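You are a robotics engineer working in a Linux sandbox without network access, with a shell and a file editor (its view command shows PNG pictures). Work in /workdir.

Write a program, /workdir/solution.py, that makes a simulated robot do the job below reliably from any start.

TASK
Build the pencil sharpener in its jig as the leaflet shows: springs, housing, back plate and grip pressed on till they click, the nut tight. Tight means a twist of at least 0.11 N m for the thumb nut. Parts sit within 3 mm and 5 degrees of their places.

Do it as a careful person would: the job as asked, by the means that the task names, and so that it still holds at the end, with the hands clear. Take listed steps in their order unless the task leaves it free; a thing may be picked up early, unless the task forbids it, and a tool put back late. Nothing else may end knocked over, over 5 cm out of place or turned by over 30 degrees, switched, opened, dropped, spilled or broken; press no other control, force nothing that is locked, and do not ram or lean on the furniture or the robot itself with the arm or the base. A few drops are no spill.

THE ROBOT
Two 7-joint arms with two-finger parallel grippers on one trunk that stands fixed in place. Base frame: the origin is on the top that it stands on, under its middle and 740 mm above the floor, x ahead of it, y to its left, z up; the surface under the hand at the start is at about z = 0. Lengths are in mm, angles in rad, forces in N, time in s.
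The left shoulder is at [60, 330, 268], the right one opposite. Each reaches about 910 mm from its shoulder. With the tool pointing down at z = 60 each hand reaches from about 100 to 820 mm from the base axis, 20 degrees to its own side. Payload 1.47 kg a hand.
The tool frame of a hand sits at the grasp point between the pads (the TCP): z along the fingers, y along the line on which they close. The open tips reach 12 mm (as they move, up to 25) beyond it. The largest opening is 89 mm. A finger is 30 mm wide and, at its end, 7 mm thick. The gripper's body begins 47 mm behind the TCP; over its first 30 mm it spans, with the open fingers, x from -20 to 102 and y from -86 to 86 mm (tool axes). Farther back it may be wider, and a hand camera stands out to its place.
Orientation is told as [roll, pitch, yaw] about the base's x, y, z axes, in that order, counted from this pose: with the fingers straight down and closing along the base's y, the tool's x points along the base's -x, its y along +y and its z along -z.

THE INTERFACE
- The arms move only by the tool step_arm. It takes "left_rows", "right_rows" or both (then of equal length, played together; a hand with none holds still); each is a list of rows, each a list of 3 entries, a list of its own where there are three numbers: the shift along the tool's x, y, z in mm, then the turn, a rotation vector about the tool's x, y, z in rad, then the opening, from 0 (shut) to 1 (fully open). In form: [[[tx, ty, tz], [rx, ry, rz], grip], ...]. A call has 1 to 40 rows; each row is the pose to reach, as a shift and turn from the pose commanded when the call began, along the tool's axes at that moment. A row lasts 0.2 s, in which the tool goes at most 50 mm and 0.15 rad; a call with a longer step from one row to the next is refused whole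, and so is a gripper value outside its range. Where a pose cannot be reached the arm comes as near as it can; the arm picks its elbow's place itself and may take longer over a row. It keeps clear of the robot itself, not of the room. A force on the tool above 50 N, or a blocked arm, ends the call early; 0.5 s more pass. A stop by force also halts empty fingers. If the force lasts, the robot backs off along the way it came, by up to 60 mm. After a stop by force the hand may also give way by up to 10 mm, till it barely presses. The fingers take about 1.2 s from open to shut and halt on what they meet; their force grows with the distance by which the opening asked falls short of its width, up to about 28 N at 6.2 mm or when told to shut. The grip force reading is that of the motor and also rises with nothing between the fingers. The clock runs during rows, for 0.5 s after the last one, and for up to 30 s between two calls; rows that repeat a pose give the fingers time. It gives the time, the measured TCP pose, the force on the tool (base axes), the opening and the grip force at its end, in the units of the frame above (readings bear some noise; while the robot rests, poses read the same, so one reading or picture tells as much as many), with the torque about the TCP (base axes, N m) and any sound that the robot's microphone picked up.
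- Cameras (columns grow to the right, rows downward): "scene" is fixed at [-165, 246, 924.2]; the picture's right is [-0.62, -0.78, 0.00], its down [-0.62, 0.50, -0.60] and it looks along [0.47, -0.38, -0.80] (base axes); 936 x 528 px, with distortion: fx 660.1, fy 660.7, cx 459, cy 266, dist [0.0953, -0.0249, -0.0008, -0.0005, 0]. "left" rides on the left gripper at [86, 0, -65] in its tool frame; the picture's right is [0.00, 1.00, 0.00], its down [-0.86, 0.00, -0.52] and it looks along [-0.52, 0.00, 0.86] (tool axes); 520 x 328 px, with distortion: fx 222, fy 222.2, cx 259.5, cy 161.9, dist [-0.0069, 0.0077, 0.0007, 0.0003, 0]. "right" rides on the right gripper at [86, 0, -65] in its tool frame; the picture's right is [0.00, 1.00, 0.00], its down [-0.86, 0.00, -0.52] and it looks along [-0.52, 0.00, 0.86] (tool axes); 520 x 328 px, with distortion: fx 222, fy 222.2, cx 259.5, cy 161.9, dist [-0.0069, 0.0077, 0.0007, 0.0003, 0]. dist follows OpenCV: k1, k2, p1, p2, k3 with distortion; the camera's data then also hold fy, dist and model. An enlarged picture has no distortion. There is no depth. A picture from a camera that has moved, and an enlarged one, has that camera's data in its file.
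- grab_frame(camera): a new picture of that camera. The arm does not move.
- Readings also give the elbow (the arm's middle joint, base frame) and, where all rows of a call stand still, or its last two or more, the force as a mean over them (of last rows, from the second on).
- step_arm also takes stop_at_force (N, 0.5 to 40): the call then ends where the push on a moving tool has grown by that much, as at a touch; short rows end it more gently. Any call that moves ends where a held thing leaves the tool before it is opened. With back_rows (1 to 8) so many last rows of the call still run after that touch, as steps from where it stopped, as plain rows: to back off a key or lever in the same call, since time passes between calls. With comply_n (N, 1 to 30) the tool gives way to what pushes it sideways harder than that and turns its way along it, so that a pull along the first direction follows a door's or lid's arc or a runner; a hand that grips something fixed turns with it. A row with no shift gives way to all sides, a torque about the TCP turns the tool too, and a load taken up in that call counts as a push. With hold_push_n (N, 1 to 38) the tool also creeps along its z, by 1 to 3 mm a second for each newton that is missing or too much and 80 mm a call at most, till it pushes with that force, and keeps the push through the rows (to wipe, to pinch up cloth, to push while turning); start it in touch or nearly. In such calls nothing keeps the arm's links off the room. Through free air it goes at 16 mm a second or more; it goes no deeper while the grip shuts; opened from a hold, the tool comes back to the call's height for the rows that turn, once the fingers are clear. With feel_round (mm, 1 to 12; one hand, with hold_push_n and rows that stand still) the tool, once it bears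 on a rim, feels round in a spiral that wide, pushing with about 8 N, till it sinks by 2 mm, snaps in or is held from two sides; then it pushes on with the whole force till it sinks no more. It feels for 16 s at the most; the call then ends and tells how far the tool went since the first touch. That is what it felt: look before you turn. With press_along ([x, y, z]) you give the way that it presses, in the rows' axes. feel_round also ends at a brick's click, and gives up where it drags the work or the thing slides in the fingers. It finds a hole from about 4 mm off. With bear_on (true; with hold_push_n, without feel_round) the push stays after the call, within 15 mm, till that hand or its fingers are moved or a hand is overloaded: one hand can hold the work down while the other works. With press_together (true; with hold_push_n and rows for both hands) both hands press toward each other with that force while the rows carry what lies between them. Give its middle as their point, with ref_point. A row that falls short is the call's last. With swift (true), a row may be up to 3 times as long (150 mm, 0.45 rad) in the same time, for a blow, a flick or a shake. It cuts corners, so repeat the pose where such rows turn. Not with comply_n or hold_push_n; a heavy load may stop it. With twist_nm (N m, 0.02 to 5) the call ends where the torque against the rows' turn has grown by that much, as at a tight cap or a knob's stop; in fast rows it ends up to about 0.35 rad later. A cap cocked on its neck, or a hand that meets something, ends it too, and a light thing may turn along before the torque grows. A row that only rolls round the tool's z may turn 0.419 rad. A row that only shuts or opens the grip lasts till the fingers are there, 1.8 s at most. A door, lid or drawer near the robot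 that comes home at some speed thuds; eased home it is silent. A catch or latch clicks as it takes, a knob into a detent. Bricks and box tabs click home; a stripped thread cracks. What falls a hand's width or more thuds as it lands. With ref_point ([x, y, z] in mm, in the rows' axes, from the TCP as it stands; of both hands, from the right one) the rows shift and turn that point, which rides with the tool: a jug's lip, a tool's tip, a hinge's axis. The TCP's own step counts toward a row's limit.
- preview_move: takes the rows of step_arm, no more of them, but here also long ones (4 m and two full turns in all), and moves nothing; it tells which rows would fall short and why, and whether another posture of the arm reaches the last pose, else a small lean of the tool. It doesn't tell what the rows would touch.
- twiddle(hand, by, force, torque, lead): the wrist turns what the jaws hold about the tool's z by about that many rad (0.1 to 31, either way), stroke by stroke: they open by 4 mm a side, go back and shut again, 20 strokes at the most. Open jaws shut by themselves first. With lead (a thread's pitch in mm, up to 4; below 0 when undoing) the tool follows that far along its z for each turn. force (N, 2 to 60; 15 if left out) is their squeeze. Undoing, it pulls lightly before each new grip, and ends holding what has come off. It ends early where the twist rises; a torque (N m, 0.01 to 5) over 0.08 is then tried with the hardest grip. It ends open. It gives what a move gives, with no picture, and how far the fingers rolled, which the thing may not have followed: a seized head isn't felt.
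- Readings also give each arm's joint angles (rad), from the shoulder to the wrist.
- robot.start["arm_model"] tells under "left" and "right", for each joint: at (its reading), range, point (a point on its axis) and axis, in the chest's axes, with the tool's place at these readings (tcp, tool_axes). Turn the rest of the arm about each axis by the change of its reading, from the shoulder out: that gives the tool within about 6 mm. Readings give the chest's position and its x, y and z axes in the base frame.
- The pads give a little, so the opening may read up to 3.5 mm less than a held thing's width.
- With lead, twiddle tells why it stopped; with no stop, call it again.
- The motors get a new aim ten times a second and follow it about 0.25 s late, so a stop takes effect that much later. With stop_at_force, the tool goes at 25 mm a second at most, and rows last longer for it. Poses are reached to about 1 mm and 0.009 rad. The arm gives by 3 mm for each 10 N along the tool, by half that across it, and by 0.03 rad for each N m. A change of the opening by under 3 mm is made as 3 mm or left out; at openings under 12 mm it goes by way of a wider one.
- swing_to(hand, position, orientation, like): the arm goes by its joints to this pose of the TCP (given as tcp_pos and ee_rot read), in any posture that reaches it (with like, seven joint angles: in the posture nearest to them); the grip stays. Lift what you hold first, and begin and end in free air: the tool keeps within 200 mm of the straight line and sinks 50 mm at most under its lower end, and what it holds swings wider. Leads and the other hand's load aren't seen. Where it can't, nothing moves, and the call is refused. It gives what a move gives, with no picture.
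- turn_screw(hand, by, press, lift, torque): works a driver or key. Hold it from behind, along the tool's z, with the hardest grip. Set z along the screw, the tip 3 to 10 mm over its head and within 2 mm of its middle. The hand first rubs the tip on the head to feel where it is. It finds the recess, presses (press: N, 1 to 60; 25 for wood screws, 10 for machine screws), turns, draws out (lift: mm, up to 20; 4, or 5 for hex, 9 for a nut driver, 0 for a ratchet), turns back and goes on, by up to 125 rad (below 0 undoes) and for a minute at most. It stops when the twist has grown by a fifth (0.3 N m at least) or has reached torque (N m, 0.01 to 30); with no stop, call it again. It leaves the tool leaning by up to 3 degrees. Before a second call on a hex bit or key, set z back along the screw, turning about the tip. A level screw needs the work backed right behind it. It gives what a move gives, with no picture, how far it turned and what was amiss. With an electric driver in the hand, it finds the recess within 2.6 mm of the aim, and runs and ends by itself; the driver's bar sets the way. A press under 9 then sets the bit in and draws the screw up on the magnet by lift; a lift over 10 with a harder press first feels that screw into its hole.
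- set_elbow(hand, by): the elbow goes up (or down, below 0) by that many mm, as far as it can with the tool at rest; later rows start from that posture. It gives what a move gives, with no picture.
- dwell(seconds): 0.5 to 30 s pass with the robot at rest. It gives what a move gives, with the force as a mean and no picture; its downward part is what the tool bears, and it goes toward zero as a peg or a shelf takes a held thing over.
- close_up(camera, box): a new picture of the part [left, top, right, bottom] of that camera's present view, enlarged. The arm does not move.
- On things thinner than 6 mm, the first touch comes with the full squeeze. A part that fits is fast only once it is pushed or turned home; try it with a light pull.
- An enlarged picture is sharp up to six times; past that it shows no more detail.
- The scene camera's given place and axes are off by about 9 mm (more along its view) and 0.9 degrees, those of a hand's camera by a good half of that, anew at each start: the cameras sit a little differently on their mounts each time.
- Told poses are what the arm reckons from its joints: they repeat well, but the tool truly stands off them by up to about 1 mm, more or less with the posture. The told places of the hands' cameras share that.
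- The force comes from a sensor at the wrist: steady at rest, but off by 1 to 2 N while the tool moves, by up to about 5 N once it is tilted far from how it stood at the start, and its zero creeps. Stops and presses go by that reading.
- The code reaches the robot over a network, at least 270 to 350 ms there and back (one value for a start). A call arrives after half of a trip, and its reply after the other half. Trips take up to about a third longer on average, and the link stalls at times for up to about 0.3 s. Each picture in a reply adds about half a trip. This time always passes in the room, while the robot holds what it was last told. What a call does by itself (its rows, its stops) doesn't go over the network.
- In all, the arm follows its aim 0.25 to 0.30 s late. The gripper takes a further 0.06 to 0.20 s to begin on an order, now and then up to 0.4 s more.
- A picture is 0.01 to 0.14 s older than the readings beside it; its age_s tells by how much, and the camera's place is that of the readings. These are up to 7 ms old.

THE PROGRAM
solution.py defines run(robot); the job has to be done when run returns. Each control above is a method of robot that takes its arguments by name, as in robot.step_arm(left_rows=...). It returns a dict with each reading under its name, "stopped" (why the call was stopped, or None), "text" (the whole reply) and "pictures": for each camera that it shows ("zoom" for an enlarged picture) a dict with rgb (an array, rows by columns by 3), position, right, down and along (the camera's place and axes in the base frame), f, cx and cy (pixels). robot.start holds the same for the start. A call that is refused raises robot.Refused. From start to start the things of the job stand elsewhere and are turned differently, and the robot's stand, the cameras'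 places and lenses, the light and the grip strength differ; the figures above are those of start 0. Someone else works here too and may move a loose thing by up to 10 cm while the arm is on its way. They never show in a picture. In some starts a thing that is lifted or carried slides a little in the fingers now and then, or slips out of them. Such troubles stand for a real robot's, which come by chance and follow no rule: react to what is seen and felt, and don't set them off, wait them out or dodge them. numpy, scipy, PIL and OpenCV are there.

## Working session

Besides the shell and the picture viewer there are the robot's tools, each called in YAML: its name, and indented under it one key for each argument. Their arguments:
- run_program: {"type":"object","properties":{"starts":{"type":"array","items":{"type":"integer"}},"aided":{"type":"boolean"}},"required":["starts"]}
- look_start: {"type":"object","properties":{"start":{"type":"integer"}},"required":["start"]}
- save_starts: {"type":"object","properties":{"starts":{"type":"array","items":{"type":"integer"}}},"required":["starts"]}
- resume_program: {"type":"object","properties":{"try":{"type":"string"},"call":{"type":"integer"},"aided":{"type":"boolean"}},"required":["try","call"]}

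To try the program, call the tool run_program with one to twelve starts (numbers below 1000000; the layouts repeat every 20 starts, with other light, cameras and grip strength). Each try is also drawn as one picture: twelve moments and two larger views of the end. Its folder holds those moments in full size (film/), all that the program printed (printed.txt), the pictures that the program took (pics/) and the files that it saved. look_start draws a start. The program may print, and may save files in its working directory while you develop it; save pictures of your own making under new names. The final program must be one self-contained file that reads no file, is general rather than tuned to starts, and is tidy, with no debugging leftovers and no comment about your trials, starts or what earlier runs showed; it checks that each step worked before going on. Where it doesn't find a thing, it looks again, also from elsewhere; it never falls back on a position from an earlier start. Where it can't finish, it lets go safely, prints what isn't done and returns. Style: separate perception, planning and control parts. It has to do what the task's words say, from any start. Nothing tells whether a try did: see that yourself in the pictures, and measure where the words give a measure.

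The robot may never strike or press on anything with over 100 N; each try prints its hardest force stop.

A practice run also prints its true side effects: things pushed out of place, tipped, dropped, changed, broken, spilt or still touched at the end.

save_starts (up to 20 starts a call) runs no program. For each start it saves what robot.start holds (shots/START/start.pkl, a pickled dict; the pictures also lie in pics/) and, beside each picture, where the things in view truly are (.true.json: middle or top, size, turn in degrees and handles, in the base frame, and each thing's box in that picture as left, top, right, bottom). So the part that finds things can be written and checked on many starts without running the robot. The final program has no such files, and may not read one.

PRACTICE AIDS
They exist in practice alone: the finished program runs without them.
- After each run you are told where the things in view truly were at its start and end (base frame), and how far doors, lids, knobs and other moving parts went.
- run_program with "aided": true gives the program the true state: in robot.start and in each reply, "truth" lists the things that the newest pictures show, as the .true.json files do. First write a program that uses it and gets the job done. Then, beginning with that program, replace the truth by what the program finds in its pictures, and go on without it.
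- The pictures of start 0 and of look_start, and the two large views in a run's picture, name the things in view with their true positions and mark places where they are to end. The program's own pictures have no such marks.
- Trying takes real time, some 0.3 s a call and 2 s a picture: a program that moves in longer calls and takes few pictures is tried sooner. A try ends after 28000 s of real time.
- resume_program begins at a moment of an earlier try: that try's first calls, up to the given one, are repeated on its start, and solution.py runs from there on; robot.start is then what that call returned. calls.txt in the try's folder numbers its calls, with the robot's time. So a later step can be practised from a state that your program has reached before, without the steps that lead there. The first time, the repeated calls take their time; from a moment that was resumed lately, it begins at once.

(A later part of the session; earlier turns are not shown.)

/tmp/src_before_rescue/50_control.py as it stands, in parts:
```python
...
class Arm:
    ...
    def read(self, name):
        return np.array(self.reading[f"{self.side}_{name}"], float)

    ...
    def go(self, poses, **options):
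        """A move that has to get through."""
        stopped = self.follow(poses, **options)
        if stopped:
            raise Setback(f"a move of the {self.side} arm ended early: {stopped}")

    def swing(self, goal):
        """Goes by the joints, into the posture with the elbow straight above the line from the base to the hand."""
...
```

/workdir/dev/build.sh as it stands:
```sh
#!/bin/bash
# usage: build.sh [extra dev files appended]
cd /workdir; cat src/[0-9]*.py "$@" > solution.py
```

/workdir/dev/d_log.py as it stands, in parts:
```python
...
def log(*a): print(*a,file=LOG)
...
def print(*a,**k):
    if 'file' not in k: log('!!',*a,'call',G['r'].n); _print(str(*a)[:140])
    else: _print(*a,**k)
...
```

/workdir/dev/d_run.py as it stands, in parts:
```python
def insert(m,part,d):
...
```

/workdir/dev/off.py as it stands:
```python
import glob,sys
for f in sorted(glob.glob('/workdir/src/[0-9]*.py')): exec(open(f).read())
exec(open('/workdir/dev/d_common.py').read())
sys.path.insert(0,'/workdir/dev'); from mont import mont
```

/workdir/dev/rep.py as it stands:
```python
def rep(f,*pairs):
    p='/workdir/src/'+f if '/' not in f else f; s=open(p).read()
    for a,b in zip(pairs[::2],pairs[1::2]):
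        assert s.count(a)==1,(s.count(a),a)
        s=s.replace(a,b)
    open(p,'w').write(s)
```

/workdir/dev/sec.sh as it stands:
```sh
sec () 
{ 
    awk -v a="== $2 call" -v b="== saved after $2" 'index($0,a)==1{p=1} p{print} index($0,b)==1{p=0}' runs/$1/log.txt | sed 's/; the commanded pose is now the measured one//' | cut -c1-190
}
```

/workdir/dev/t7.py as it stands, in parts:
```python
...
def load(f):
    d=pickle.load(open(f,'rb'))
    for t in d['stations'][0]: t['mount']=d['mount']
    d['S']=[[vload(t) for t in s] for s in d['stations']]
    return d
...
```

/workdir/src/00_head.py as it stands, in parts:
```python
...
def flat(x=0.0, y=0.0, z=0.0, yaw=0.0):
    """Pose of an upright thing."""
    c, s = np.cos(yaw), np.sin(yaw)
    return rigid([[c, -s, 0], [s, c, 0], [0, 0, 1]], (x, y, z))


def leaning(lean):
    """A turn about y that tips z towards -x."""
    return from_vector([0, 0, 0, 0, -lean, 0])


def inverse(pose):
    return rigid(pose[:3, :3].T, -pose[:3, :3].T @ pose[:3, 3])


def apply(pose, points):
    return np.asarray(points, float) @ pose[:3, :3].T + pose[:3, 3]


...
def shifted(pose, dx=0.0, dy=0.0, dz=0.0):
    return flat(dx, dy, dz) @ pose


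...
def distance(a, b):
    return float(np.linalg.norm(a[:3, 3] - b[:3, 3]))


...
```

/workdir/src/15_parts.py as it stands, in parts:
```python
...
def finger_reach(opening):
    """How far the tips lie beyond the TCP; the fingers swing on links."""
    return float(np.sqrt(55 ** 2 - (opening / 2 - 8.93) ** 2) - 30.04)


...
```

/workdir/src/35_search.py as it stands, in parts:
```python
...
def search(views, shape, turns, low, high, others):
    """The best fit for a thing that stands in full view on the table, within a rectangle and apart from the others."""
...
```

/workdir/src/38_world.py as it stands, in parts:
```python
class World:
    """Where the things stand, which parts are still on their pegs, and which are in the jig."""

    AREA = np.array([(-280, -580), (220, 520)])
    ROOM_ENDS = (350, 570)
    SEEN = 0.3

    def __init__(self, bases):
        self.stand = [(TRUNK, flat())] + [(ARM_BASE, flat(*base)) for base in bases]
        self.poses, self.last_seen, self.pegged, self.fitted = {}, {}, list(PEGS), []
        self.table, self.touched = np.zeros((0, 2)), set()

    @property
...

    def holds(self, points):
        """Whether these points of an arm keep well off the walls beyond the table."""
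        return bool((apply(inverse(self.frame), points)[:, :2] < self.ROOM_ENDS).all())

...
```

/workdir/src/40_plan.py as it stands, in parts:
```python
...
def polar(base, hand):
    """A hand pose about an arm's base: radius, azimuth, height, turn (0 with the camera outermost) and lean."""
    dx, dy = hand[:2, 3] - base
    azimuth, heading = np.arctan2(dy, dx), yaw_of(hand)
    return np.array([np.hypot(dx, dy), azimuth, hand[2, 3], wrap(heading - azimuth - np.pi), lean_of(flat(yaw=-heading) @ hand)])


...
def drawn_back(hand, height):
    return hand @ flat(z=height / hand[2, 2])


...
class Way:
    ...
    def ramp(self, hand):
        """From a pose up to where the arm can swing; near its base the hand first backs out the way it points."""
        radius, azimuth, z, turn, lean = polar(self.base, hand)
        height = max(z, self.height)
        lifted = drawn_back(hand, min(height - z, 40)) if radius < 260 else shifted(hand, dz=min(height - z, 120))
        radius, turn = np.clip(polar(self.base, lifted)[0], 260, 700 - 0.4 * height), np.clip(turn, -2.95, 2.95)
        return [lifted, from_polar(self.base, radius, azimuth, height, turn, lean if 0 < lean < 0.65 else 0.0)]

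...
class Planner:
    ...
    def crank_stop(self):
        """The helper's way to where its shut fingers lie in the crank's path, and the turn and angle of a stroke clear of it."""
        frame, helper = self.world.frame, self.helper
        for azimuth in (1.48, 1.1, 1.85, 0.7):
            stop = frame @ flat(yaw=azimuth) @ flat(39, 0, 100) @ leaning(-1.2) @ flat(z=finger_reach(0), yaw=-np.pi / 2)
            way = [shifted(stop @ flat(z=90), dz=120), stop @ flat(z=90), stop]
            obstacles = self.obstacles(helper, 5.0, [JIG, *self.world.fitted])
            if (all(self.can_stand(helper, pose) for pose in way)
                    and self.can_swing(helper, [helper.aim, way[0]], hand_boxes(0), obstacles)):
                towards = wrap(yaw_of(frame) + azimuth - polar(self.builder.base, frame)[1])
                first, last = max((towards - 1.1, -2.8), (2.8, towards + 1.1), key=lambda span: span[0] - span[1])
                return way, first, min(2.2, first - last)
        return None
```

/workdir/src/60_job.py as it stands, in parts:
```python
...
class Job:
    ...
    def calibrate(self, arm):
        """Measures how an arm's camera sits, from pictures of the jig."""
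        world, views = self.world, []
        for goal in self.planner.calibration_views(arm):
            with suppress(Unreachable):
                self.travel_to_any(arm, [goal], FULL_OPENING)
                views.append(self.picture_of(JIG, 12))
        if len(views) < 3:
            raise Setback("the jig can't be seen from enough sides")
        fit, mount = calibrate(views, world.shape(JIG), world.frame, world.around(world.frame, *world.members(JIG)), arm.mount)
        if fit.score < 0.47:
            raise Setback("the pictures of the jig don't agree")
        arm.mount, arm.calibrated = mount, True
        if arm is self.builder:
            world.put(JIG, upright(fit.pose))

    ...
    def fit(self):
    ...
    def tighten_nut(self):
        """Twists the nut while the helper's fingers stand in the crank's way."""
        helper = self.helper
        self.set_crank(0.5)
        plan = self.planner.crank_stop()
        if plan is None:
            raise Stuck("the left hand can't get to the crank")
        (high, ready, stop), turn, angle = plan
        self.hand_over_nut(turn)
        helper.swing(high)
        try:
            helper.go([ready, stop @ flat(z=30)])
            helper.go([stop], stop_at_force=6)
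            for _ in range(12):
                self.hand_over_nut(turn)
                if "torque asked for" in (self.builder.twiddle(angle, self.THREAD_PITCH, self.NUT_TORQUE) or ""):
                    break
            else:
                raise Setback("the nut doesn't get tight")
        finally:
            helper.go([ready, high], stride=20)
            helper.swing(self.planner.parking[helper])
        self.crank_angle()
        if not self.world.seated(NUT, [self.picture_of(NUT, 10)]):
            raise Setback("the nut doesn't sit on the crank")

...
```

```bash
cd /workdir; cat dev/t33.py; cat > /tmp/p1.py <<'EOF'
import sys; sys.path.insert(0,'dev')
from rep import rep
rep('38_world.py',
'''    ROOM_ENDS = (350, 570)''','''    ROOM_ENDS = (350, 540)''',
'''    def holds(self, points):
        """Whether these points of an arm keep well off the walls beyond the table."""
        return bool((apply(inverse(self.frame), points)[:, :2] < self.ROOM_ENDS).all())''',
'''    def holds(self, skeleton):
        """Whether an arm keeps well off the walls beyond the table, or at least no nearer to them than its shoulder."""
        points = apply(inverse(self.frame), skeleton)[:, :2]
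        return bool((points < np.maximum(self.ROOM_ENDS, points[0] + 20)).all())''')
rep('40_plan.py',
'''        """From a pose up to where the arm can swing; near its base the hand first backs out the way it points."""
        radius, azimuth, z, turn, lean = polar(self.base, hand)
        height = max(z, self.height)
        lifted = drawn_back(hand, min(height - z, 40)) if radius < 260 else shifted(hand, dz=min(height - z, 120))''',
'''        """From a pose up to where the arm can swing; very near its base or far from it, the hand backs out the way it points."""
        radius, azimuth, z, turn, lean = polar(self.base, hand)
        height = max(z, self.height)
        lifted = shifted(hand, dz=min(height - z, 120)) if 260 < radius < 670 else drawn_back(hand, min(height - z, 40 if radius < 670 else 20))''',
'''        for azimuth in (1.48, 1.1, 1.85, 0.7):
            stop = frame @ flat(yaw=azimuth) @ flat(39, 0, 100) @ leaning(-1.2) @ flat(z=finger_reach(0), yaw=-np.pi / 2)
            way = [shifted(stop @ flat(z=90), dz=120), stop @ flat(z=90), stop]''',
'''        for azimuth, lift in product((1.48, 1.1, 1.85, 0.7), (120, 60, 0)):
            stop = frame @ flat(yaw=azimuth) @ flat(39, 0, 100) @ leaning(-1.2) @ flat(z=finger_reach(0), yaw=-np.pi / 2)
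            way = [shifted(stop @ flat(z=90), dz=lift), stop @ flat(z=90), stop]''')
rep('60_job.py',
'''        if fit.score < 0.47:''','''        if fit.score < (0.47 if arm is self.builder else 0.35):''')
EOF
python /tmp/p1.py; dev/build.sh; for r in 044_start106 044_start112 044_start101 044_start102 044_start113; do echo $r; python dev/t33.py $r 2>&1 | cut -c1-200 | head -12; done
```

```text
import sys
exec(open('/workdir/dev/show.py').read().split("if __name__")[0])
def jobof(run,t=None):
    fs=sorted(glob.glob('runs/%s/st_*.pkl'%run),key=lambda f:float(f.split('st_')[-1][:-4]))
    if t: fs=[f for f in fs if float(f.split('st_')[-1][:-4])<=t]
    S=pickle.load(open(fs[-1],'rb'))
    class R: start=S['start']
    job=Job(R); wload(job.world,S['W']); job.planner.choose_parking(job.builder)
    for a in(job.builder,job.helper):
        a.__dict__.update(S['arms'][a.side])
        if a.side==S['arm']: job.arm=a
    return job
if __name__=='__main__':
  for run in sys.argv[1:]:
    job=jobof(run,1290 if run.endswith('106') else 1100); h=job.helper; P=job.planner
    print(run,'jig',job.world.frame[:2,3],'leaflet',job.world.poses[LEAFLET][:2,3],yaw_of(job.world.poses[LEAFLET]),'aim',polar(h.base,h.aim),h.read('joint angles') if 'left_joint angles' in h.reading else None)
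    way,turn,ang=P.crank_stop()
    for p in [h.aim]+way:
        q=h.joints.solve(p); print(p[:3,3].round(),q.round(2),'elbow',h.joints.chain(q)[1][3].round(),'wrist',h.joints.chain(q)[1][5].round())
044_start106
044_start106 jig [ 246.21  -169.998] leaflet [ 498.361 -226.2  ] 0.22225108233682947 aim [260.   0. 600.   0.  -0.] [ 0.005 -0.26  -0.002  1.121  0.     2.283  0.   ]
[320. 330. 600.] [ 0.   -0.26  0.    1.12 -0.    2.28 -0.  ] elbow [ 35. 330. 565.] wrist [244. 330. 847.]
[260. -25. 202.] [ 0.7  -0.37  0.    2.82  1.8   0.91  2.29] elbow [ 18. 366. 560.] wrist [230. 188. 345.]
[260. -25. 142.] [ 0.67 -0.13  0.    2.81  1.93  0.99  2.04] elbow [ 71. 322. 565.] wrist [245. 183. 295.]
[ 252. -109.  109.] [0.9  0.14 0.   2.6  2.2  0.93 1.92] elbow [118. 257. 551.] wrist [246.  97. 266.]
044_start112
044_start112 jig [ 246.511 -169.518] leaflet [488.296 -75.723] -0.08901641290671279 aim [260.   0. 600.   0.  -0.] [-0.009 -0.26   0.002  1.122  0.003  2.283 -0.003]
[320. 330. 600.] [-0.   -0.26  0.    1.12  0.    2.28 -0.  ] elbow [ 35. 330. 565.] wrist [244. 330. 847.]
[260. -25. 201.] [ 0.69 -0.36  0.    2.82  1.8   0.91  2.29] elbow [ 18. 365. 561.] wrist [230. 188. 344.]
[260. -25. 141.] [ 0.67 -0.13  0.    2.81  1.93  0.99  2.04] elbow [ 71. 321. 565.] wrist [246. 183. 294.]
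[ 252. -108.  109.] [0.9  0.14 0.   2.6  2.2  0.94 1.91] elbow [119. 257. 550.] wrist [246.  97. 265.]
044_start101
044_start101 jig [ 296.051 -119.605] leaflet [ 585.382 -145.405] 0.1648048013456196 aim [260.   0. 600.   0.  -0.] [-0.009 -0.258  0.003  1.117  0.003  2.286 -0.002]
[320. 330. 600.] [ 0.   -0.26  0.    1.12 -0.    2.28 -0.  ] elbow [ 35. 330. 565.] wrist [244. 330. 847.]
[309.  25. 262.] [ 0.4  -0.49  0.    2.75  1.46  1.1   2.53] elbow [-24. 365. 551.] wrist [265. 244. 392.]
[309.  25. 142.] [ 0.4  -0.09  0.    2.77  1.67  1.1   2.07] elbow [ 84. 320. 565.] wrist [290. 234. 293.]
[301. -58. 109.] [0.67 0.13 0.   2.62 1.98 1.01 1.96] elbow [132. 274. 551.] wrist [290. 148. 264.]
044_start102
044_start102 jig [ 295.99  -169.641] leaflet [ 521.158 -140.199] 0.02218711029634227 aim [260.   0. 600.   0.  -0.] [ 0.021 -0.264 -0.014  1.124 -0.003  2.281  0.007]
[320. 330. 600.] [-0.   -0.26  0.    1.12  0.    2.28 -0.  ] elbow [ 35. 330. 565.] wrist [244. 330. 847.]
[310. -25. 262.] [ 0.58 -0.38  0.    2.67  1.59  0.97  2.51] elbow [  9. 363. 559.] wrist [268. 194. 393.]
[310. -25. 142.] [ 0.56 -0.02  0.    2.68  1.82  1.03  2.07] elbow [100. 305. 562.] wrist [292. 184. 294.]
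[ 302. -108.  110.] [0.79 0.22 0.   2.5  2.07 0.95 1.98] elbow [140. 249. 543.] wrist [291.  98. 264.]
044_start113
044_start113 jig [ 296.092 -170.015] leaflet [578.837 -43.651] 0.16874869082996952 aim [260.   0. 600.   0.  -0.] [ 0.052 -0.262 -0.035  1.121 -0.007  2.283  0.01 ]
[320. 330. 600.] [-0.   -0.26  0.    1.12  0.    2.28  0.  ] elbow [ 35. 330. 565.] wrist [244. 330. 847.]
[310. -25. 262.] [ 0.58 -0.38  0.    2.66  1.58  0.97  2.51] elbow [ 11. 362. 560.] wrist [270. 194. 393.]
[310. -25. 142.] [ 0.56 -0.01  0.    2.67  1.81  1.03  2.07] elbow [102. 304. 561.] wrist [294. 183. 293.]
[ 302. -109.  109.] [0.79 0.22 0.   2.49 2.06 0.96 1.98] elbow [141. 249. 543.] wrist [292.  98. 264.]
```

```bash
cd /workdir; . dev/sec.sh; grep -n "==" runs/044_start112/log.txt | grep -n bush; awk '/== fit the bush/,/== saved after fit the bush/' runs/044_start112/log.txt | cut -c1-190 | grep -v "step_arm touch" | head -60
```

```text
13:113:== fit the bush call 246 t 392.8 real 533 cpu 48 pics 69
14:207:== saved after fit the bush call 499
== fit the bush call 246 t 392.8 real 533 cpu 48 pics 69
   approach right FETCH [142.63   1.25  67.73   0.     0.3 ] w16 aside12 lean0.3 c0.9 t406.6
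  051 locate bush 0.77 [-0.3 0.9 -0.1|-0.000 -0.000 0.000] True truth[ 0.2 -0.5 -0.2] yaw -123.0 tilt 0
  052 locate bush 0.78 [-0.2 -0.4 -0.1|0.000 -0.000 0.000] True truth[ 0.4 -0.1 -0.2] yaw -123.0 tilt 0
  053 locate_held bush 0.85 (firm 0.85 loose 0.87) [0.6 -0.4 -0.4|0.001 0.024 -0.001]  truth[ 0.3 -0.1 -0.1] yaw -124.0 tilt 0
  054 locate_held bush 0.83 (firm 0.83 loose 0.85) [0.6 -0.4 -0.4|0.001 0.024 -0.001]  truth[ 0.9  0.2 -0.2] yaw -124.0 tilt 0
   grasp w 15.2 now 15.2 F[-0.1 -0.2 -0.3]
  055 locate_held bush 0.84 (firm 0.84 loose 0.87) [0.6 -0.4 -0.4|0.001 0.024 -0.001]  truth[ 0.8  0.2 -0.2] yaw -124.0 tilt 0
   set_down [315.74   0.94  65.8   -0.47   0.32]
   approach right fit [312.45   0.97  64.11  -1.08  -0.  ] w16 aside12.7 lean0.0 c0.3 t444.8
  056 locate bush 0.80 [0.1 -0.3 -0.0|-0.000 0.000 0.000] True truth[-0.1 -0.4 -0.3] yaw -172.0 tilt 0
  057 locate bush 0.82 [0.6 0.1 -0.0|0.000 0.000 0.000] True truth[-0.6 -0.8 -0.2] yaw -172.0 tilt 0
  058 locate_held bush 0.77 (firm 0.77 loose 0.79) [-1.8 -0.5 -0.5|0.003 -0.008 -0.001]  truth[-0.4 -0.5 -0.2] yaw -163.0 tilt 1
  059 locate_held bush 0.74 (firm 0.74 loose 0.80) [-1.7 -0.5 -0.5|0.003 -0.009 -0.001]  truth[-0.3 -0.  -0.5] yaw -163.0 tilt 1
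   grasp w 14.8 now 14.8 F[-0.4  0.1 -0.2]
  060 locate_held bush 0.69 (firm 0.69 loose 0.73) [-1.7 -0.5 -0.5|0.003 -0.007 -0.001]  truth[ 0.5 -0.7 -0.2] yaw -112.0 tilt 1
  061 locate_held bush 0.70 (firm 0.70 loose 0.71) [-1.8 -0.5 -0.5|0.002 -0.007 -0.001]  truth[ 0.2 -0.5 -0.5] yaw -112.0 tilt 1
  062 locate_jig jig 0.54 [-0.4 -0.8 -0.1|0.000 0.000 0.003]  
  063 locate_fitted front plate 0.69 [0.1 -0.1 0.0|-0.000 -0.000 -0.004] seat [-0.1 0.3 0.1|-0.000 -0.000 -0.003]  truth[-0.1  0.3 -0.2] yaw -90.0 tilt 0
   line_up 48 [-0.4 0.6 0.6|0.003 -0.005 -0.005]
   feel_down [0.5 0.1 7.7|0.002 0.005 0.002] F[-0.2  0.   0. ] w14.8
  064 locate_held bush 0.78 (firm 0.78 loose 0.78) [-1.9 -0.5 -0.4|0.002 -0.008 -0.001]  truth[ 0.2 -0.4  0.2] yaw -112.0 tilt 0
  065 locate_jig jig 0.55 [-0.4 0.3 -0.2|0.000 -0.000 0.003]  
  066 locate_fitted front plate 0.68 [-0.0 -0.2 -0.0|0.000 -0.000 -0.002] seat [-0.1 0.1 0.1|-0.000 -0.000 -0.005]  truth[0.4 0.1 0. ] yaw -90.0 tilt 0
   line_up 8 [-0.0 -0.2 -0.9|0.002 0.003 -0.003]
!! Setback in 'fit the bush': the bush catches on something. call 351
  067 locate_held bush 0.71 (firm 0.71 loose 0.74) [-1.7 -0.5 -0.4|0.003 -0.008 -0.001]  truth[ 0.8 -0.4 -0.3] yaw -112.0 tilt 1
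  068 locate_held bush 0.70 (firm 0.70 loose 0.70) [-1.8 -0.5 -0.5|0.003 -0.009 -0.001]  truth[ 0.7 -0.2  0.5] yaw -112.0 tilt 1
  069 locate_jig jig 0.55 [-0.5 -0.1 -0.3|0.000 -0.000 -0.001]  
  070 locate_fitted front plate 0.68 [-0.0 -0.1 0.0|-0.000 -0.000 -0.001] seat [-0.1 0.1 0.1|-0.000 -0.000 -0.006]  truth[0.9 0.3 0.3] yaw -90.0 tilt 0
   line_up 48 [-0.6 0.2 -0.1|-0.002 0.006 0.000]
   feel_down [1.2 -0.2 8.3|0.002 -0.002 0.000] F[-0.4  0.4  0.1] w14.8
  071 locate_held bush 0.77 (firm 0.77 loose 0.78) [-1.7 -0.5 -0.5|0.002 -0.009 -0.001]  truth[ 0.6 -0.   0.1] yaw -112.0 tilt 0
  072 locate_jig jig 0.55 [0.3 0.4 0.2|0.000 -0.000 -0.001]  
  073 locate_fitted front plate 0.67 [-0.1 -0.1 -0.0|-0.000 -0.000 0.001] seat [-0.2 -0.1 0.1|-0.000 -0.000 -0.005]  truth[0.6 0.  0.1] yaw -90.0 tilt 0
   line_up 8 [-0.4 -0.1 -0.0|-0.005 -0.002 -0.005]
!! Setback in 'fit the bush': the bush catches on something. call 425
  074 locate_held bush 0.71 (firm 0.71 loose 0.74) [-1.6 -0.5 -0.4|0.003 -0.008 -0.001]  truth[ 0.6 -0.7 -0.2] yaw -112.0 tilt 0
   set_down [316.53   0.89  68.2   -1.67  -0.  ]
   approach right fit [316.02   0.89  64.11  -1.61  -0.  ] w16 aside12.7 lean0.0 c0.4 t695.2
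  075 locate bush 0.82 [0.0 -0.1 -0.0|-0.000 0.000 -0.000] True truth[ 0.   0.4 -0.2] yaw 158.0 tilt 0
  076 locate bush 0.81 [0.1 0.4 -0.0|-0.000 0.000 0.000] True truth[-0.4  0.5 -0.2] yaw 158.0 tilt 0
  077 locate_held bush 0.80 (firm 0.80 loose 0.82) [-0.5 -0.5 -0.0|0.000 -0.010 -0.004]  truth[-0.4 -0.4 -0.1] yaw 162.0 tilt 0
  078 locate_held bush 0.74 (firm 0.74 loose 0.77) [-0.5 -0.5 -0.0|0.000 -0.013 -0.004]  truth[-0.3  0.2  0. ] yaw 162.0 tilt 0
   grasp w 14.8 now 14.8 F[-0.3  0.1 -0.4]
  079 locate_held bush 0.79 (firm 0.70 loose 0.79) SLID [1.7 -0.4 -1.9|0.000 0.035 -0.004]  truth[ 1.2 -0.1  1.2] yaw -111.0 tilt 0
  080 locate_held bush 0.66 (firm 0.51 loose 0.66) SLID [2.2 -0.4 -2.5|-0.000 0.046 -0.004]  truth[ 1.3 -0.   1.6] yaw -111.0 tilt 0
  081 locate_held bush 0.75 (firm 0.75 loose 0.75) [2.1 -0.4 -2.4|-0.001 0.042 -0.004]  truth[0.9 0.1 1.1] yaw -111.0 tilt 3
  082 locate_jig jig 0.58 [0.2 0.0 0.1|0.000 -0.000 -0.000]  
  083 locate_fitted front plate 0.70 [-0.0 -0.1 -0.0|-0.000 -0.000 0.001] seat [-0.2 -0.1 0.0|-0.000 -0.000 -0.005]  truth[0.5 0.1 0.1] yaw -90.0 tilt 0
   line_up 48 [0.0 -0.1 0.0|-0.001 0.002 0.000]
   feel_down [0.6 0.3 7.7|-0.001 0.002 0.000] F[-0.2 -0.1  0.1] w14.8
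  084 locate_held bush 0.72 (firm 0.72 loose 0.75) [2.1 -0.4 -2.4|-0.000 0.039 -0.004]  truth[0.5 0.6 1.4] yaw -111.0 tilt 3
  085 locate_jig jig 0.56 [0.3 0.1 -0.0|0.000 -0.000 -0.002]  
  086 locate_fitted front plate 0.66 [0.1 -0.1 -0.0|-0.000 -0.000 0.004] seat [-0.1 -0.2 0.0|-0.000 -0.000 -0.001]  truth[0.1 0.1 0.1] yaw -90.0 tilt 0
   line_up 8 [-0.0 0.1 -0.1|-0.000 -0.001 -0.002]
   feel_down [0.3 -0.6 1.4|-0.002 0.004 -0.002] F[-0.3  0.3 -0.1] w14.8
  087 locate_fitted bush 0.83 [0.5 0.2 -0.0|-0.000 0.000 -0.000] seat [-0.2 0.4 -0.0|-0.000 0.000 -0.002]  truth[ 1.2 -0.5  0.3] yaw -113.0 tilt 0
  088 seated bush 0.83 [0.5 0.2 -0.0|-0.000 0.000 -0.000] seat [-0.2 0.4 -0.0|-0.000 0.000 -0.002] True truth[ 1.2 -0.5  0.3] yaw -113.0 tilt 0
== saved after fit the bush call 499
```

```bash
cd /workdir; cat > dev/t36.py <<'EOF'
import re,glob,numpy as np
for f in sorted(glob.glob('runs/04[0-9]_*/log.txt')):
    L=open(f).read().split('\n'); ys={}; out=[]; step=''; last=None; n=0
    for l in L:
        if l.startswith('== fit'): step=l
        m=re.search(r'locate_held (.+?) \d\.\d\d \(.*?\) (SLID )?\[(\S+) (\S+) (\S+)\|',l)
        if m:
            ys.setdefault(m[1],[]).append(float(m[4])); last=(float(m[3]),float(m[4]),float(m[5]))
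        if 'bush' in step:
            if 'line_up 8' in l: n=0; lu=l.split('[')[1].split('|')[0]
            if 'touch' in l: n+=1
            m=re.search(r'feel_down \[(\S+) (\S+) (\S+)\|',l)
            if m and float(m[3])<4: out.append(f'held{last} lu[{lu}] n{n} ok({m[1]},{m[2]})')
            if 'catches' in l: out.append(f'held{last} FAIL')
    oth=[np.median(v) for k,v in ys.items() if k!='bush']
    if out: print(f.split('/')[1],'others y %.2f'%np.median(oth),*out)
EOF
python dev/t36.py | cut -c1-220
```

```text
042_start14 others y 0.05 held(-0.6, 0.2, -0.2) lu[0.2 0.0 -0.1] n0 ok(0.4,0.0)
042_start7 others y 0.00 held(-0.5, 0.0, 0.2) lu[0.6 0.4 -0.2] n0 ok(-0.1,0.1)
042_start8 others y 0.00 held(-0.2, 0.1, 0.2) lu[0.2 -0.2 0.7] n0 ok(0.4,-0.2)
042_start9 others y 0.28 held(-0.2, 0.2, 0.2) lu[-0.1 -0.2 -0.2] n0 ok(-0.1,-0.2)
043_start0 others y 0.20 held(-0.4, 0.2, -0.3) lu[0.2 -0.0 0.3] n0 ok(0.5,-0.1)
043_start11 others y 0.50 held(0.1, 0.6, -0.6) lu[-0.1 0.4 0.9] n4 ok(0.6,0.6)
043_start16 others y 0.05 held(2.8, 0.1, -1.9) lu[0.1 0.3 0.1] n8 ok(0.3,-0.9)
043_start18 others y -0.20 held(-0.0, -0.2, 0.0) lu[-0.4 0.1 0.5] n3 ok(-0.1,-0.4)
043_start4 others y 0.10 held(-0.3, 0.0, 0.0) lu[0.7 -0.5 0.4] n0 ok(-0.1,-0.2)
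044_start101 others y 0.30 held(0.1, 0.3, 0.0) lu[0.0 0.2 -0.4] n2 ok(0.3,-0.8)
044_start102 others y -0.10 held(-0.1, -0.1, -0.1) lu[-0.2 -0.0 -0.2] n2 ok(0.3,-0.3)
044_start103 others y -0.10 held(-0.6, -0.1, 0.3) lu[-0.1 0.1 0.2] n0 ok(0.0,0.2)
044_start106 others y 0.00 held(-0.2, 0.1, -0.1) lu[0.1 -0.3 0.1] n0 ok(0.4,-0.3)
044_start112 others y -0.50 held(-1.9, -0.5, -0.4) FAIL held(-1.7, -0.5, -0.5) FAIL held(2.1, -0.4, -2.4) lu[-0.0 0.1 -0.1] n7 ok(0.3,-0.6)
044_start113 others y 0.00 held(-0.3, -0.0, -0.1) lu[-0.3 -0.0 -0.3] n0 ok(0.3,0.1)
```

```bash
cd /workdir; for r in 043_start11 043_start18 044_start101 044_start102 044_start112 043_start16; do echo $r; awk '/== fit the bush/,/== saved after fit the bush/' runs/$r/log.txt | awk '/line_up 8/{p=1} p' | grep "touch\|feel_down\|line_up 8" | cut -c1-110 | head -14; done
```

```text
043_start11
   line_up 8 [-0.1 0.4 0.9|-0.005 -0.002 0.001]
   # 431 step_arm touch  [288.5, -128.0, 69.6] t 780.1
   # 434 step_arm touch  [288.9, -129.0, 69.7] t 784.7
   # 439 step_arm touch  [287.0, -128.4, 69.7] t 792.2
   # 444 step_arm touch  [288.4, -128.1, 69.7] t 800.3
   feel_down [0.6 0.6 1.7|0.003 0.000 0.001] F[ 0.5 -0.1 -0.2] w16.1
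043_start18
   line_up 8 [-0.4 0.1 0.5|-0.002 -0.002 -0.003]
   # 544 step_arm touch  [237.2, -178.6, 68.8] t 982.6
   # 549 step_arm touch  [237.5, -178.3, 69.3] t 990.0
   # 554 step_arm touch  [236.5, -179.3, 69.4] t 997.1
   feel_down [-0.1 -0.4 2.0|-0.002 -0.002 -0.003] F[-0.5 -0.2 -0.4] w14.7
044_start101
   line_up 8 [0.0 0.2 -0.4|0.002 -0.004 -0.001]
   # 255 step_arm touch  [287.8, -128.2, 69.5] t 420.6
   # 260 step_arm touch  [288.2, -127.7, 69.2] t 428.2
   feel_down [0.3 -0.8 1.1|0.007 0.005 -0.003] F[0.  0.2 0. ] w15.7
044_start102
   line_up 8 [-0.2 -0.0 -0.2|0.002 0.003 -0.000]
   # 283 step_arm touch  [287.0, -178.6, 69.2] t 478.8
   # 288 step_arm touch  [288.2, -178.8, 69.4] t 486.3
   feel_down [0.3 -0.3 1.7|0.002 0.000 0.003] F[-0.3 -0.7 -0.6] w14.8
044_start112
   line_up 8 [-0.0 -0.2 -0.9|0.002 0.003 -0.003]
   # 301 step_arm touch  [235.8, -180.4, 69.5] t 480.8
   # 304 step_arm touch  [236.2, -180.5, 69.3] t 485.9
   # 309 step_arm touch  [235.6, -180.7, 69.5] t 493.3
   # 314 step_arm touch  [236.0, -180.7, 69.4] t 501.0
   # 318 step_arm touch  [235.8, -181.5, 69.7] t 507.7
   # 321 step_arm touch  [236.7, -180.2, 69.7] t 512.5
   # 324 step_arm touch  [235.0, -181.1, 69.5] t 517.3
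   # 329 step_arm touch  [235.4, -180.1, 69.5] t 524.9
   # 334 step_arm touch  [236.9, -181.8, 69.9] t 531.8
   # 339 step_arm touch  [237.3, -180.2, 69.8] t 539.2
   # 343 step_arm touch  [234.5, -181.1, 69.8] t 544.9
   # 348 step_arm touch  [234.9, -178.8, 69.6] t 552.0
   # 351 step_arm touch  [237.0, -182.6, 69.6] t 556.9
043_start16
   line_up 8 [0.1 0.3 0.1|0.003 -0.000 -0.002]
   # 508 step_arm touch  [239.1, -176.8, 71.7] t 879.8
   # 512 step_arm touch  [239.2, -177.1, 71.2] t 886.4
   # 516 step_arm touch  [238.5, -177.0, 72.4] t 891.6
   # 520 step_arm touch  [240.3, -176.3, 72.8] t 897.7
   # 525 step_arm touch  [239.5, -177.5, 75.4] t 904.0
   # 529 step_arm touch  [240.2, -176.1, 77.7] t 909.0
   # 534 step_arm touch  [238.9, -177.6, 69.0] t 915.6
   # 539 step_arm touch  [238.6, -176.3, 68.3] t 923.2
   feel_down [0.3 -0.9 2.8|0.002 -0.000 0.007] F[ 0.8 -1.4 -0.4] w14.8
```

```bash
cd /workdir; cat dev/show.py | head -40; python - <<'EOF'
import pickle,cv2,numpy as np
ims=[]
for k in (66,86):
    d=pickle.load(open('/workdir/runs/044_start112/m/%03d.pkl'%k,'rb'))
    for v in d['views']:
        im=cv2.imdecode(v['png'],1)[:,:,::-1]; print(im.shape); ims.append(cv2.resize(im,(780,492)))
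cv2.imwrite('/workdir/pics/o.png',np.vstack([np.hstack(ims[:2]),np.hstack(ims[2:4])]))
EOF
```

```text
"""show.py run k1 k2 ... : overlays of logged measurements"""
exec(open('/workdir/dev/off.py').read())
ALL=[JIG,BLOCK,LEAFLET]+STEPS; BY={p.name:p for p in ALL}
def wload(W,S):
    W.poses={BY[n]:v for n,v in S['poses'].items()}; W.last_seen={BY[n]:v for n,v in S['last_seen'].items()}; W.pegged=[BY[n] for n in S['pegged']]; W.fitted=[BY[n] for n in S['fitted']]; W.table=S['table']
def unpack(d): return View(dict(rgb=cv2.imdecode(d['png'],1),f=d['f'],cx=d['cx'],cy=d['cy']),d['hand'],d['mount'],d['opening'])
def mload(run,k):
    M=pickle.load(open('/workdir/runs/%s/m/%03d.pkl'%(run,k),'rb')); M['V']=[unpack(d) for d in M['views']]; M['W']=World([(60,-330),(60,330)]); wload(M['W'],M['S']); M['P']=BY[M['part']]; return M
def tile(ims,cols=2,name='/workdir/pics/o.png'):
    h,w=ims[0].shape[:2]; ims=[cv2.resize(i,(w,h)) for i in ims]
    while len(ims)%cols: ims.append(ims[0]*0)
    cv2.imwrite(name,np.vstack([np.hstack(ims[i:i+cols]) for i in range(0,len(ims),cols)]))
if __name__=='__main__':
    ims=[]
    for k in sys.argv[2:]:
        M=mload(sys.argv[1],int(k)); W=M['W']; P=M['P']
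        for v in M['V'][-1:]: ims.append(overlay(v,[(W.shape(P),M['pose'])],W.around(M['pose'],*W.members(P))))
    tile(ims)
(327, 520, 3)
(327, 520, 3)
(327, 520, 3)
(327, 520, 3)
```

View /workdir/pics/o.png

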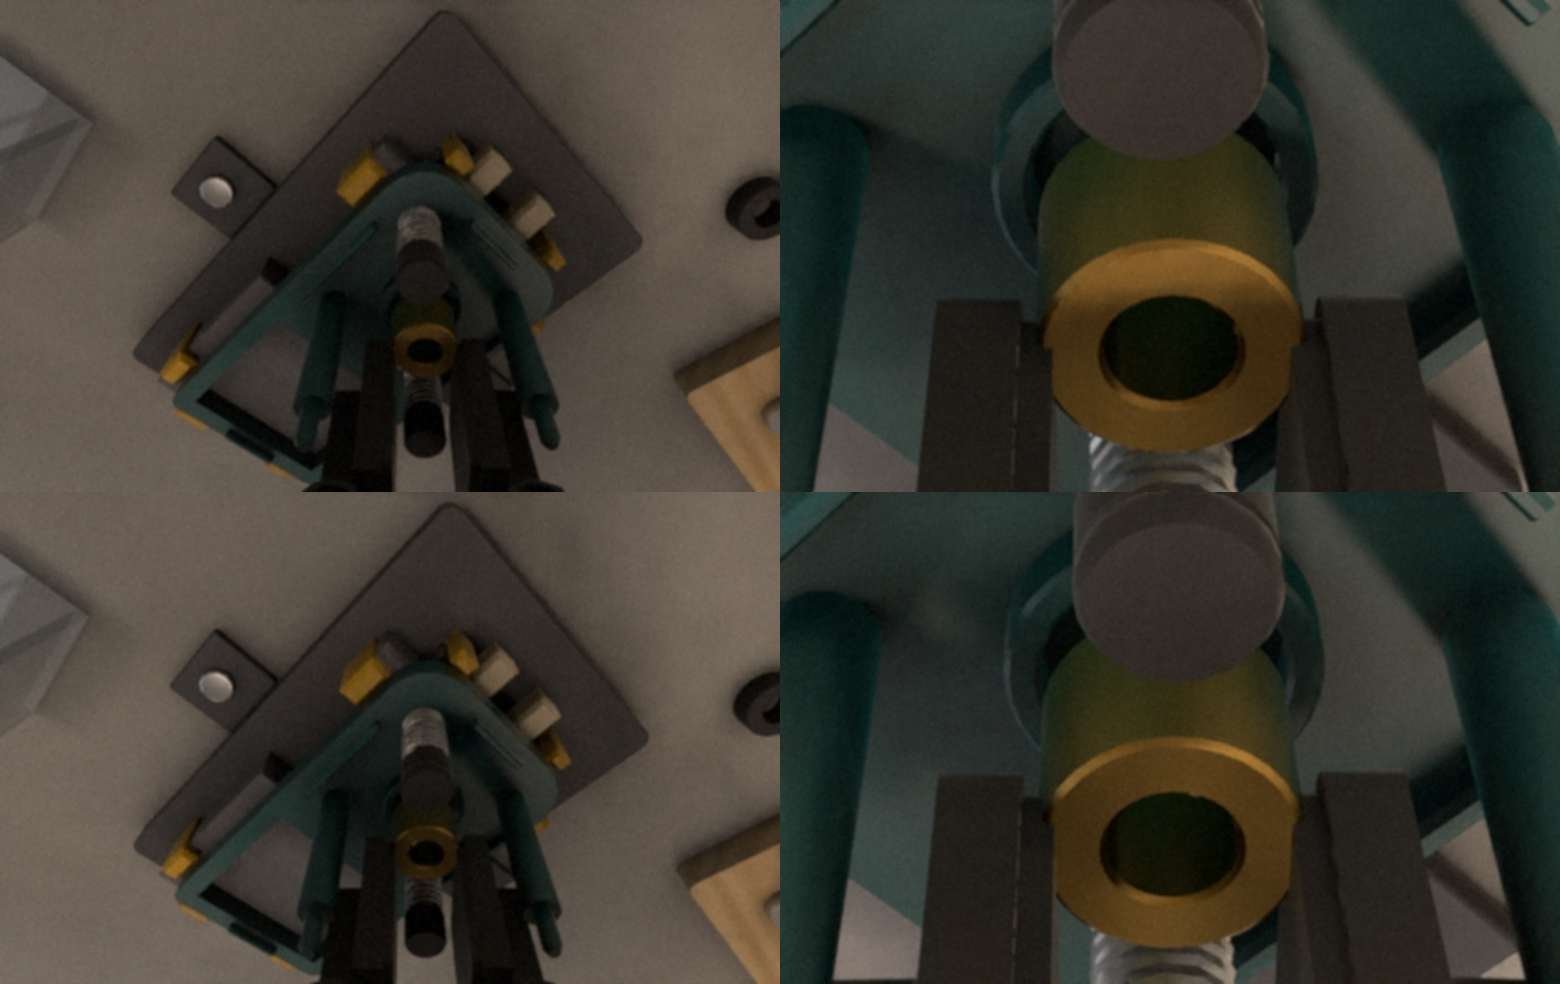

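```bash
cd /workdir; cat > /tmp/p2.py <<'EOF'
import sys; sys.path.insert(0,'dev')
from rep import rep
rep('40_plan.py','''product((1.48, 1.1, 1.85, 0.7), (120, 60, 0))''','''product((1.48, 1.1, 1.85, 0.7), (60, 0, 120))''')
rep('60_job.py',
'''        helper.swing(high)
        try:
            helper.go([ready, stop @ flat(z=30)])''','''        try:
            helper.swing(high)
            helper.go([ready, stop @ flat(z=30)])''',
'''            helper.go([ready, high], stride=20)
            helper.swing(self.planner.parking[helper])''','''            if distance(helper.aim, stop) < distance(high, stop) - 5:
                helper.go([ready, high], stride=20)
            helper.swing(self.planner.parking[helper])''')
EOF
python /tmp/p2.py; dev/build.sh; (time python dev/fake.py 0 1 2 3 5 6 7 > /tmp/f1.txt 2>&1) 2>/tmp/t1.txt & sleep 5; python dev/fake.py 9 12 13 15 17 18 19 > /tmp/f2.txt 2>&1; wait; cut -c1-200 /tmp/f1.txt | tail -40; cut -c1-200 /tmp/f2.txt | tail -40
```

```text
0 calls 382 t 839 cpu 8 | cal6 | collar:FETCH r r173 t0.3 l0.15/8 w18 c0.5 | thumb nut:FETCH r r163 t0.0 l0.15/8 w24 c0.4
1 calls 426 t 929 cpu 17 | cal6 | chuck:FETCH r r308 t0.2 l0/0 w5 c0.7 | front plate:FETCH r r569 t-0.2 l0/0 w8 c0.8 | ring gear:FETCH r r124 t0.5 l0.3/12 w42 c1.0 | collar:FETCH r r157 t0.0 l0.15/8 w
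2 calls 436 t 956 cpu 16 | cal6 | chuck:FETCH r r185 t0.1 l0/0 w5 c0.7 | bush:FETCH r r127 t0.0 l0.3/12 w16 c0.9 | drawer:fit r r283 t-1.0 l0.0/0.0 w46 c1.2 | ring gear:FETCH r r172 t-0.1 l0.15/8 w42 
3 calls 471 t 1021 cpu 14 | cal6 | front plate:FETCH r r737 t2.0 l0.15/8 w8 c1.6 | bush:FETCH r r600 t-2.1 l0.15/8 w16 c1.0 | ring gear:FETCH r r493 t1.5 l0/0 w56 c0.4 | cal6 | housing:FETCH l r467 t-
5 calls 412 t 909 cpu 16 | cal6 | chuck:fit r r324 t-1.0 l0.0/0.0 w46 c0.9 | drawer:fit r r414 t-1.9 l0.0/0.0 w46 c2.1 | ring gear:FETCH r r122 t0.6 l0.3/12 w42 c1.1 | collar:FETCH r r166 t0.0 l0.15/8
6 calls 489 t 1059 cpu 21 | cal6 | chuck:FETCH r r285 t-1.5 l0/0 w5 c1.4 | front plate:FETCH r r478 t-0.2 l0/0 w8 c0.7 | bush:FETCH r r109 t0.3 l0.3/12 w16 c1.0 | drawer:FETCH r r352 t-1.7 l0.3/12 w46
7 calls 429 t 935 cpu 30 | cal6 | chuck:FETCH r r373 t-0.5 l0/0 w5 c0.8 | front plate:FETCH r r551 t-0.1 l0/0 w8 c0.7 | ring gear:FETCH r r103 t0.1 l0.3/12 w42 c0.9 | thumb nut:FETCH r r82 t0.0 l0.5/6
9 calls 463 t 992 cpu 20 | cal6 | bush:FETCH r r93 t0.0 l0.36/4 w16 c2.6 | chuck:FETCH r r315 t-1.2 l0/0 w5 c1.3 | front plate:FETCH r r477 t0.2 l0/0 w8 c0.7 | ring gear:FETCH r r130 t-0.1 l0.3/12 w42
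12 calls 462 t 1007 cpu 20 | cal6 | collar:FETCH r r93 t0.0 l0.36/4 w18 c2.6 | chuck:FETCH r r224 t-0.6 l0/0 w5 c0.9 | bush:FETCH r r132 t0.0 l0.3/12 w16 c0.9 | ring gear:FETCH r r110 t0.0 l0.3/12 w42
13 calls 391 t 857 cpu 16 | cal6 | collar:FETCH r r137 t-0.0 l0.3/12 w18 c0.9 | crank:FETCH r r141 t0.1 l0.15/8 w5 c1.2
15 calls 399 t 881 cpu 17 | cal6 | bush:FETCH r r128 t0.0 l0.3/12 w16 c0.9 | ring gear:FETCH r r171 t-0.0 l0.15/8 w42 c0.5 | collar:FETCH r r120 t0.8 l0.3/12 w18 c1.1
17 calls 414 t 913 cpu 15 | cal6 | ring gear:FETCH r r147 t-0.1 l0.15/8 w42 c0.5 | collar:FETCH r r168 t0.0 l0.15/8 w18 c0.4 | crank:FETCH r r115 t0.1 l0.3/12 w5 c1.6 | grip:FETCH r r166 t0.0 l0.15/8 
18 calls 443 t 968 cpu 17 | cal6 | chuck:FETCH r r230 t-0.3 l0/0 w5 c0.8 | front plate:fit r r449 t-1.2 l0.0/0.0 w58 c1.7 | bush:FETCH r r106 t0.0 l0.3/12 w16 c0.9 | drawer:fit r r329 t-1.1 l0.0/0.0 w
19 calls 417 t 911 cpu 22 | cal6 | chuck:FETCH r r378 t-0.1 l0/0 w5 c0.7 | spindle:fit r r361 t-2.0 l0.0/0.0 w8 c1.3 | collar:FETCH r r117 t0.5 l0.3/12 w18 c1.0 | crank:FETCH r r104 t-0.0 l0.3/12 w5 c
```

```bash
cd /workdir; grep -c . /tmp/f1.txt /tmp/f2.txt; grep -i "setback\|stop\|Trace" /tmp/f1.txt /tmp/f2.txt | cut -c1-100 | head; awk '{print substr($0,length($0)-150)}' /tmp/f1.txt | sed -n 4,6p; dev/build.sh dev/d_log.py; python -c "import ast;ast.parse(open('solution.py').read())"; wc -l solution.py
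```

```text
/tmp/f1.txt:7
/tmp/f2.txt:7
.15/8 w16 c1.0 | ring gear:FETCH r r493 t1.5 l0/0 w56 c0.4 | cal6 | housing:FETCH l r467 t-1.2 l0/0 w58 c3.3 | crank:FETCH l r280 t-2.2 l0.6/14 w5 c6.1
 l0.3/12 w42 c1.1 | collar:FETCH r r166 t0.0 l0.15/8 w18 c0.4 | crank:FETCH r r162 t-0.6 l0.15/8 w18 c0.6 | thumb nut:FETCH r r95 t0.0 l0.5/12 w24 c2.1
 l0.3/12 w46 c1.3 | ring gear:FETCH r r142 t-0.0 l0.15/8 w42 c0.5 | collar:FETCH r r150 t0.0 l0.15/8 w18 c0.4 | crank:FETCH r r114 t0.0 l0.3/12 w5 c1.6
2612 solution.py
```

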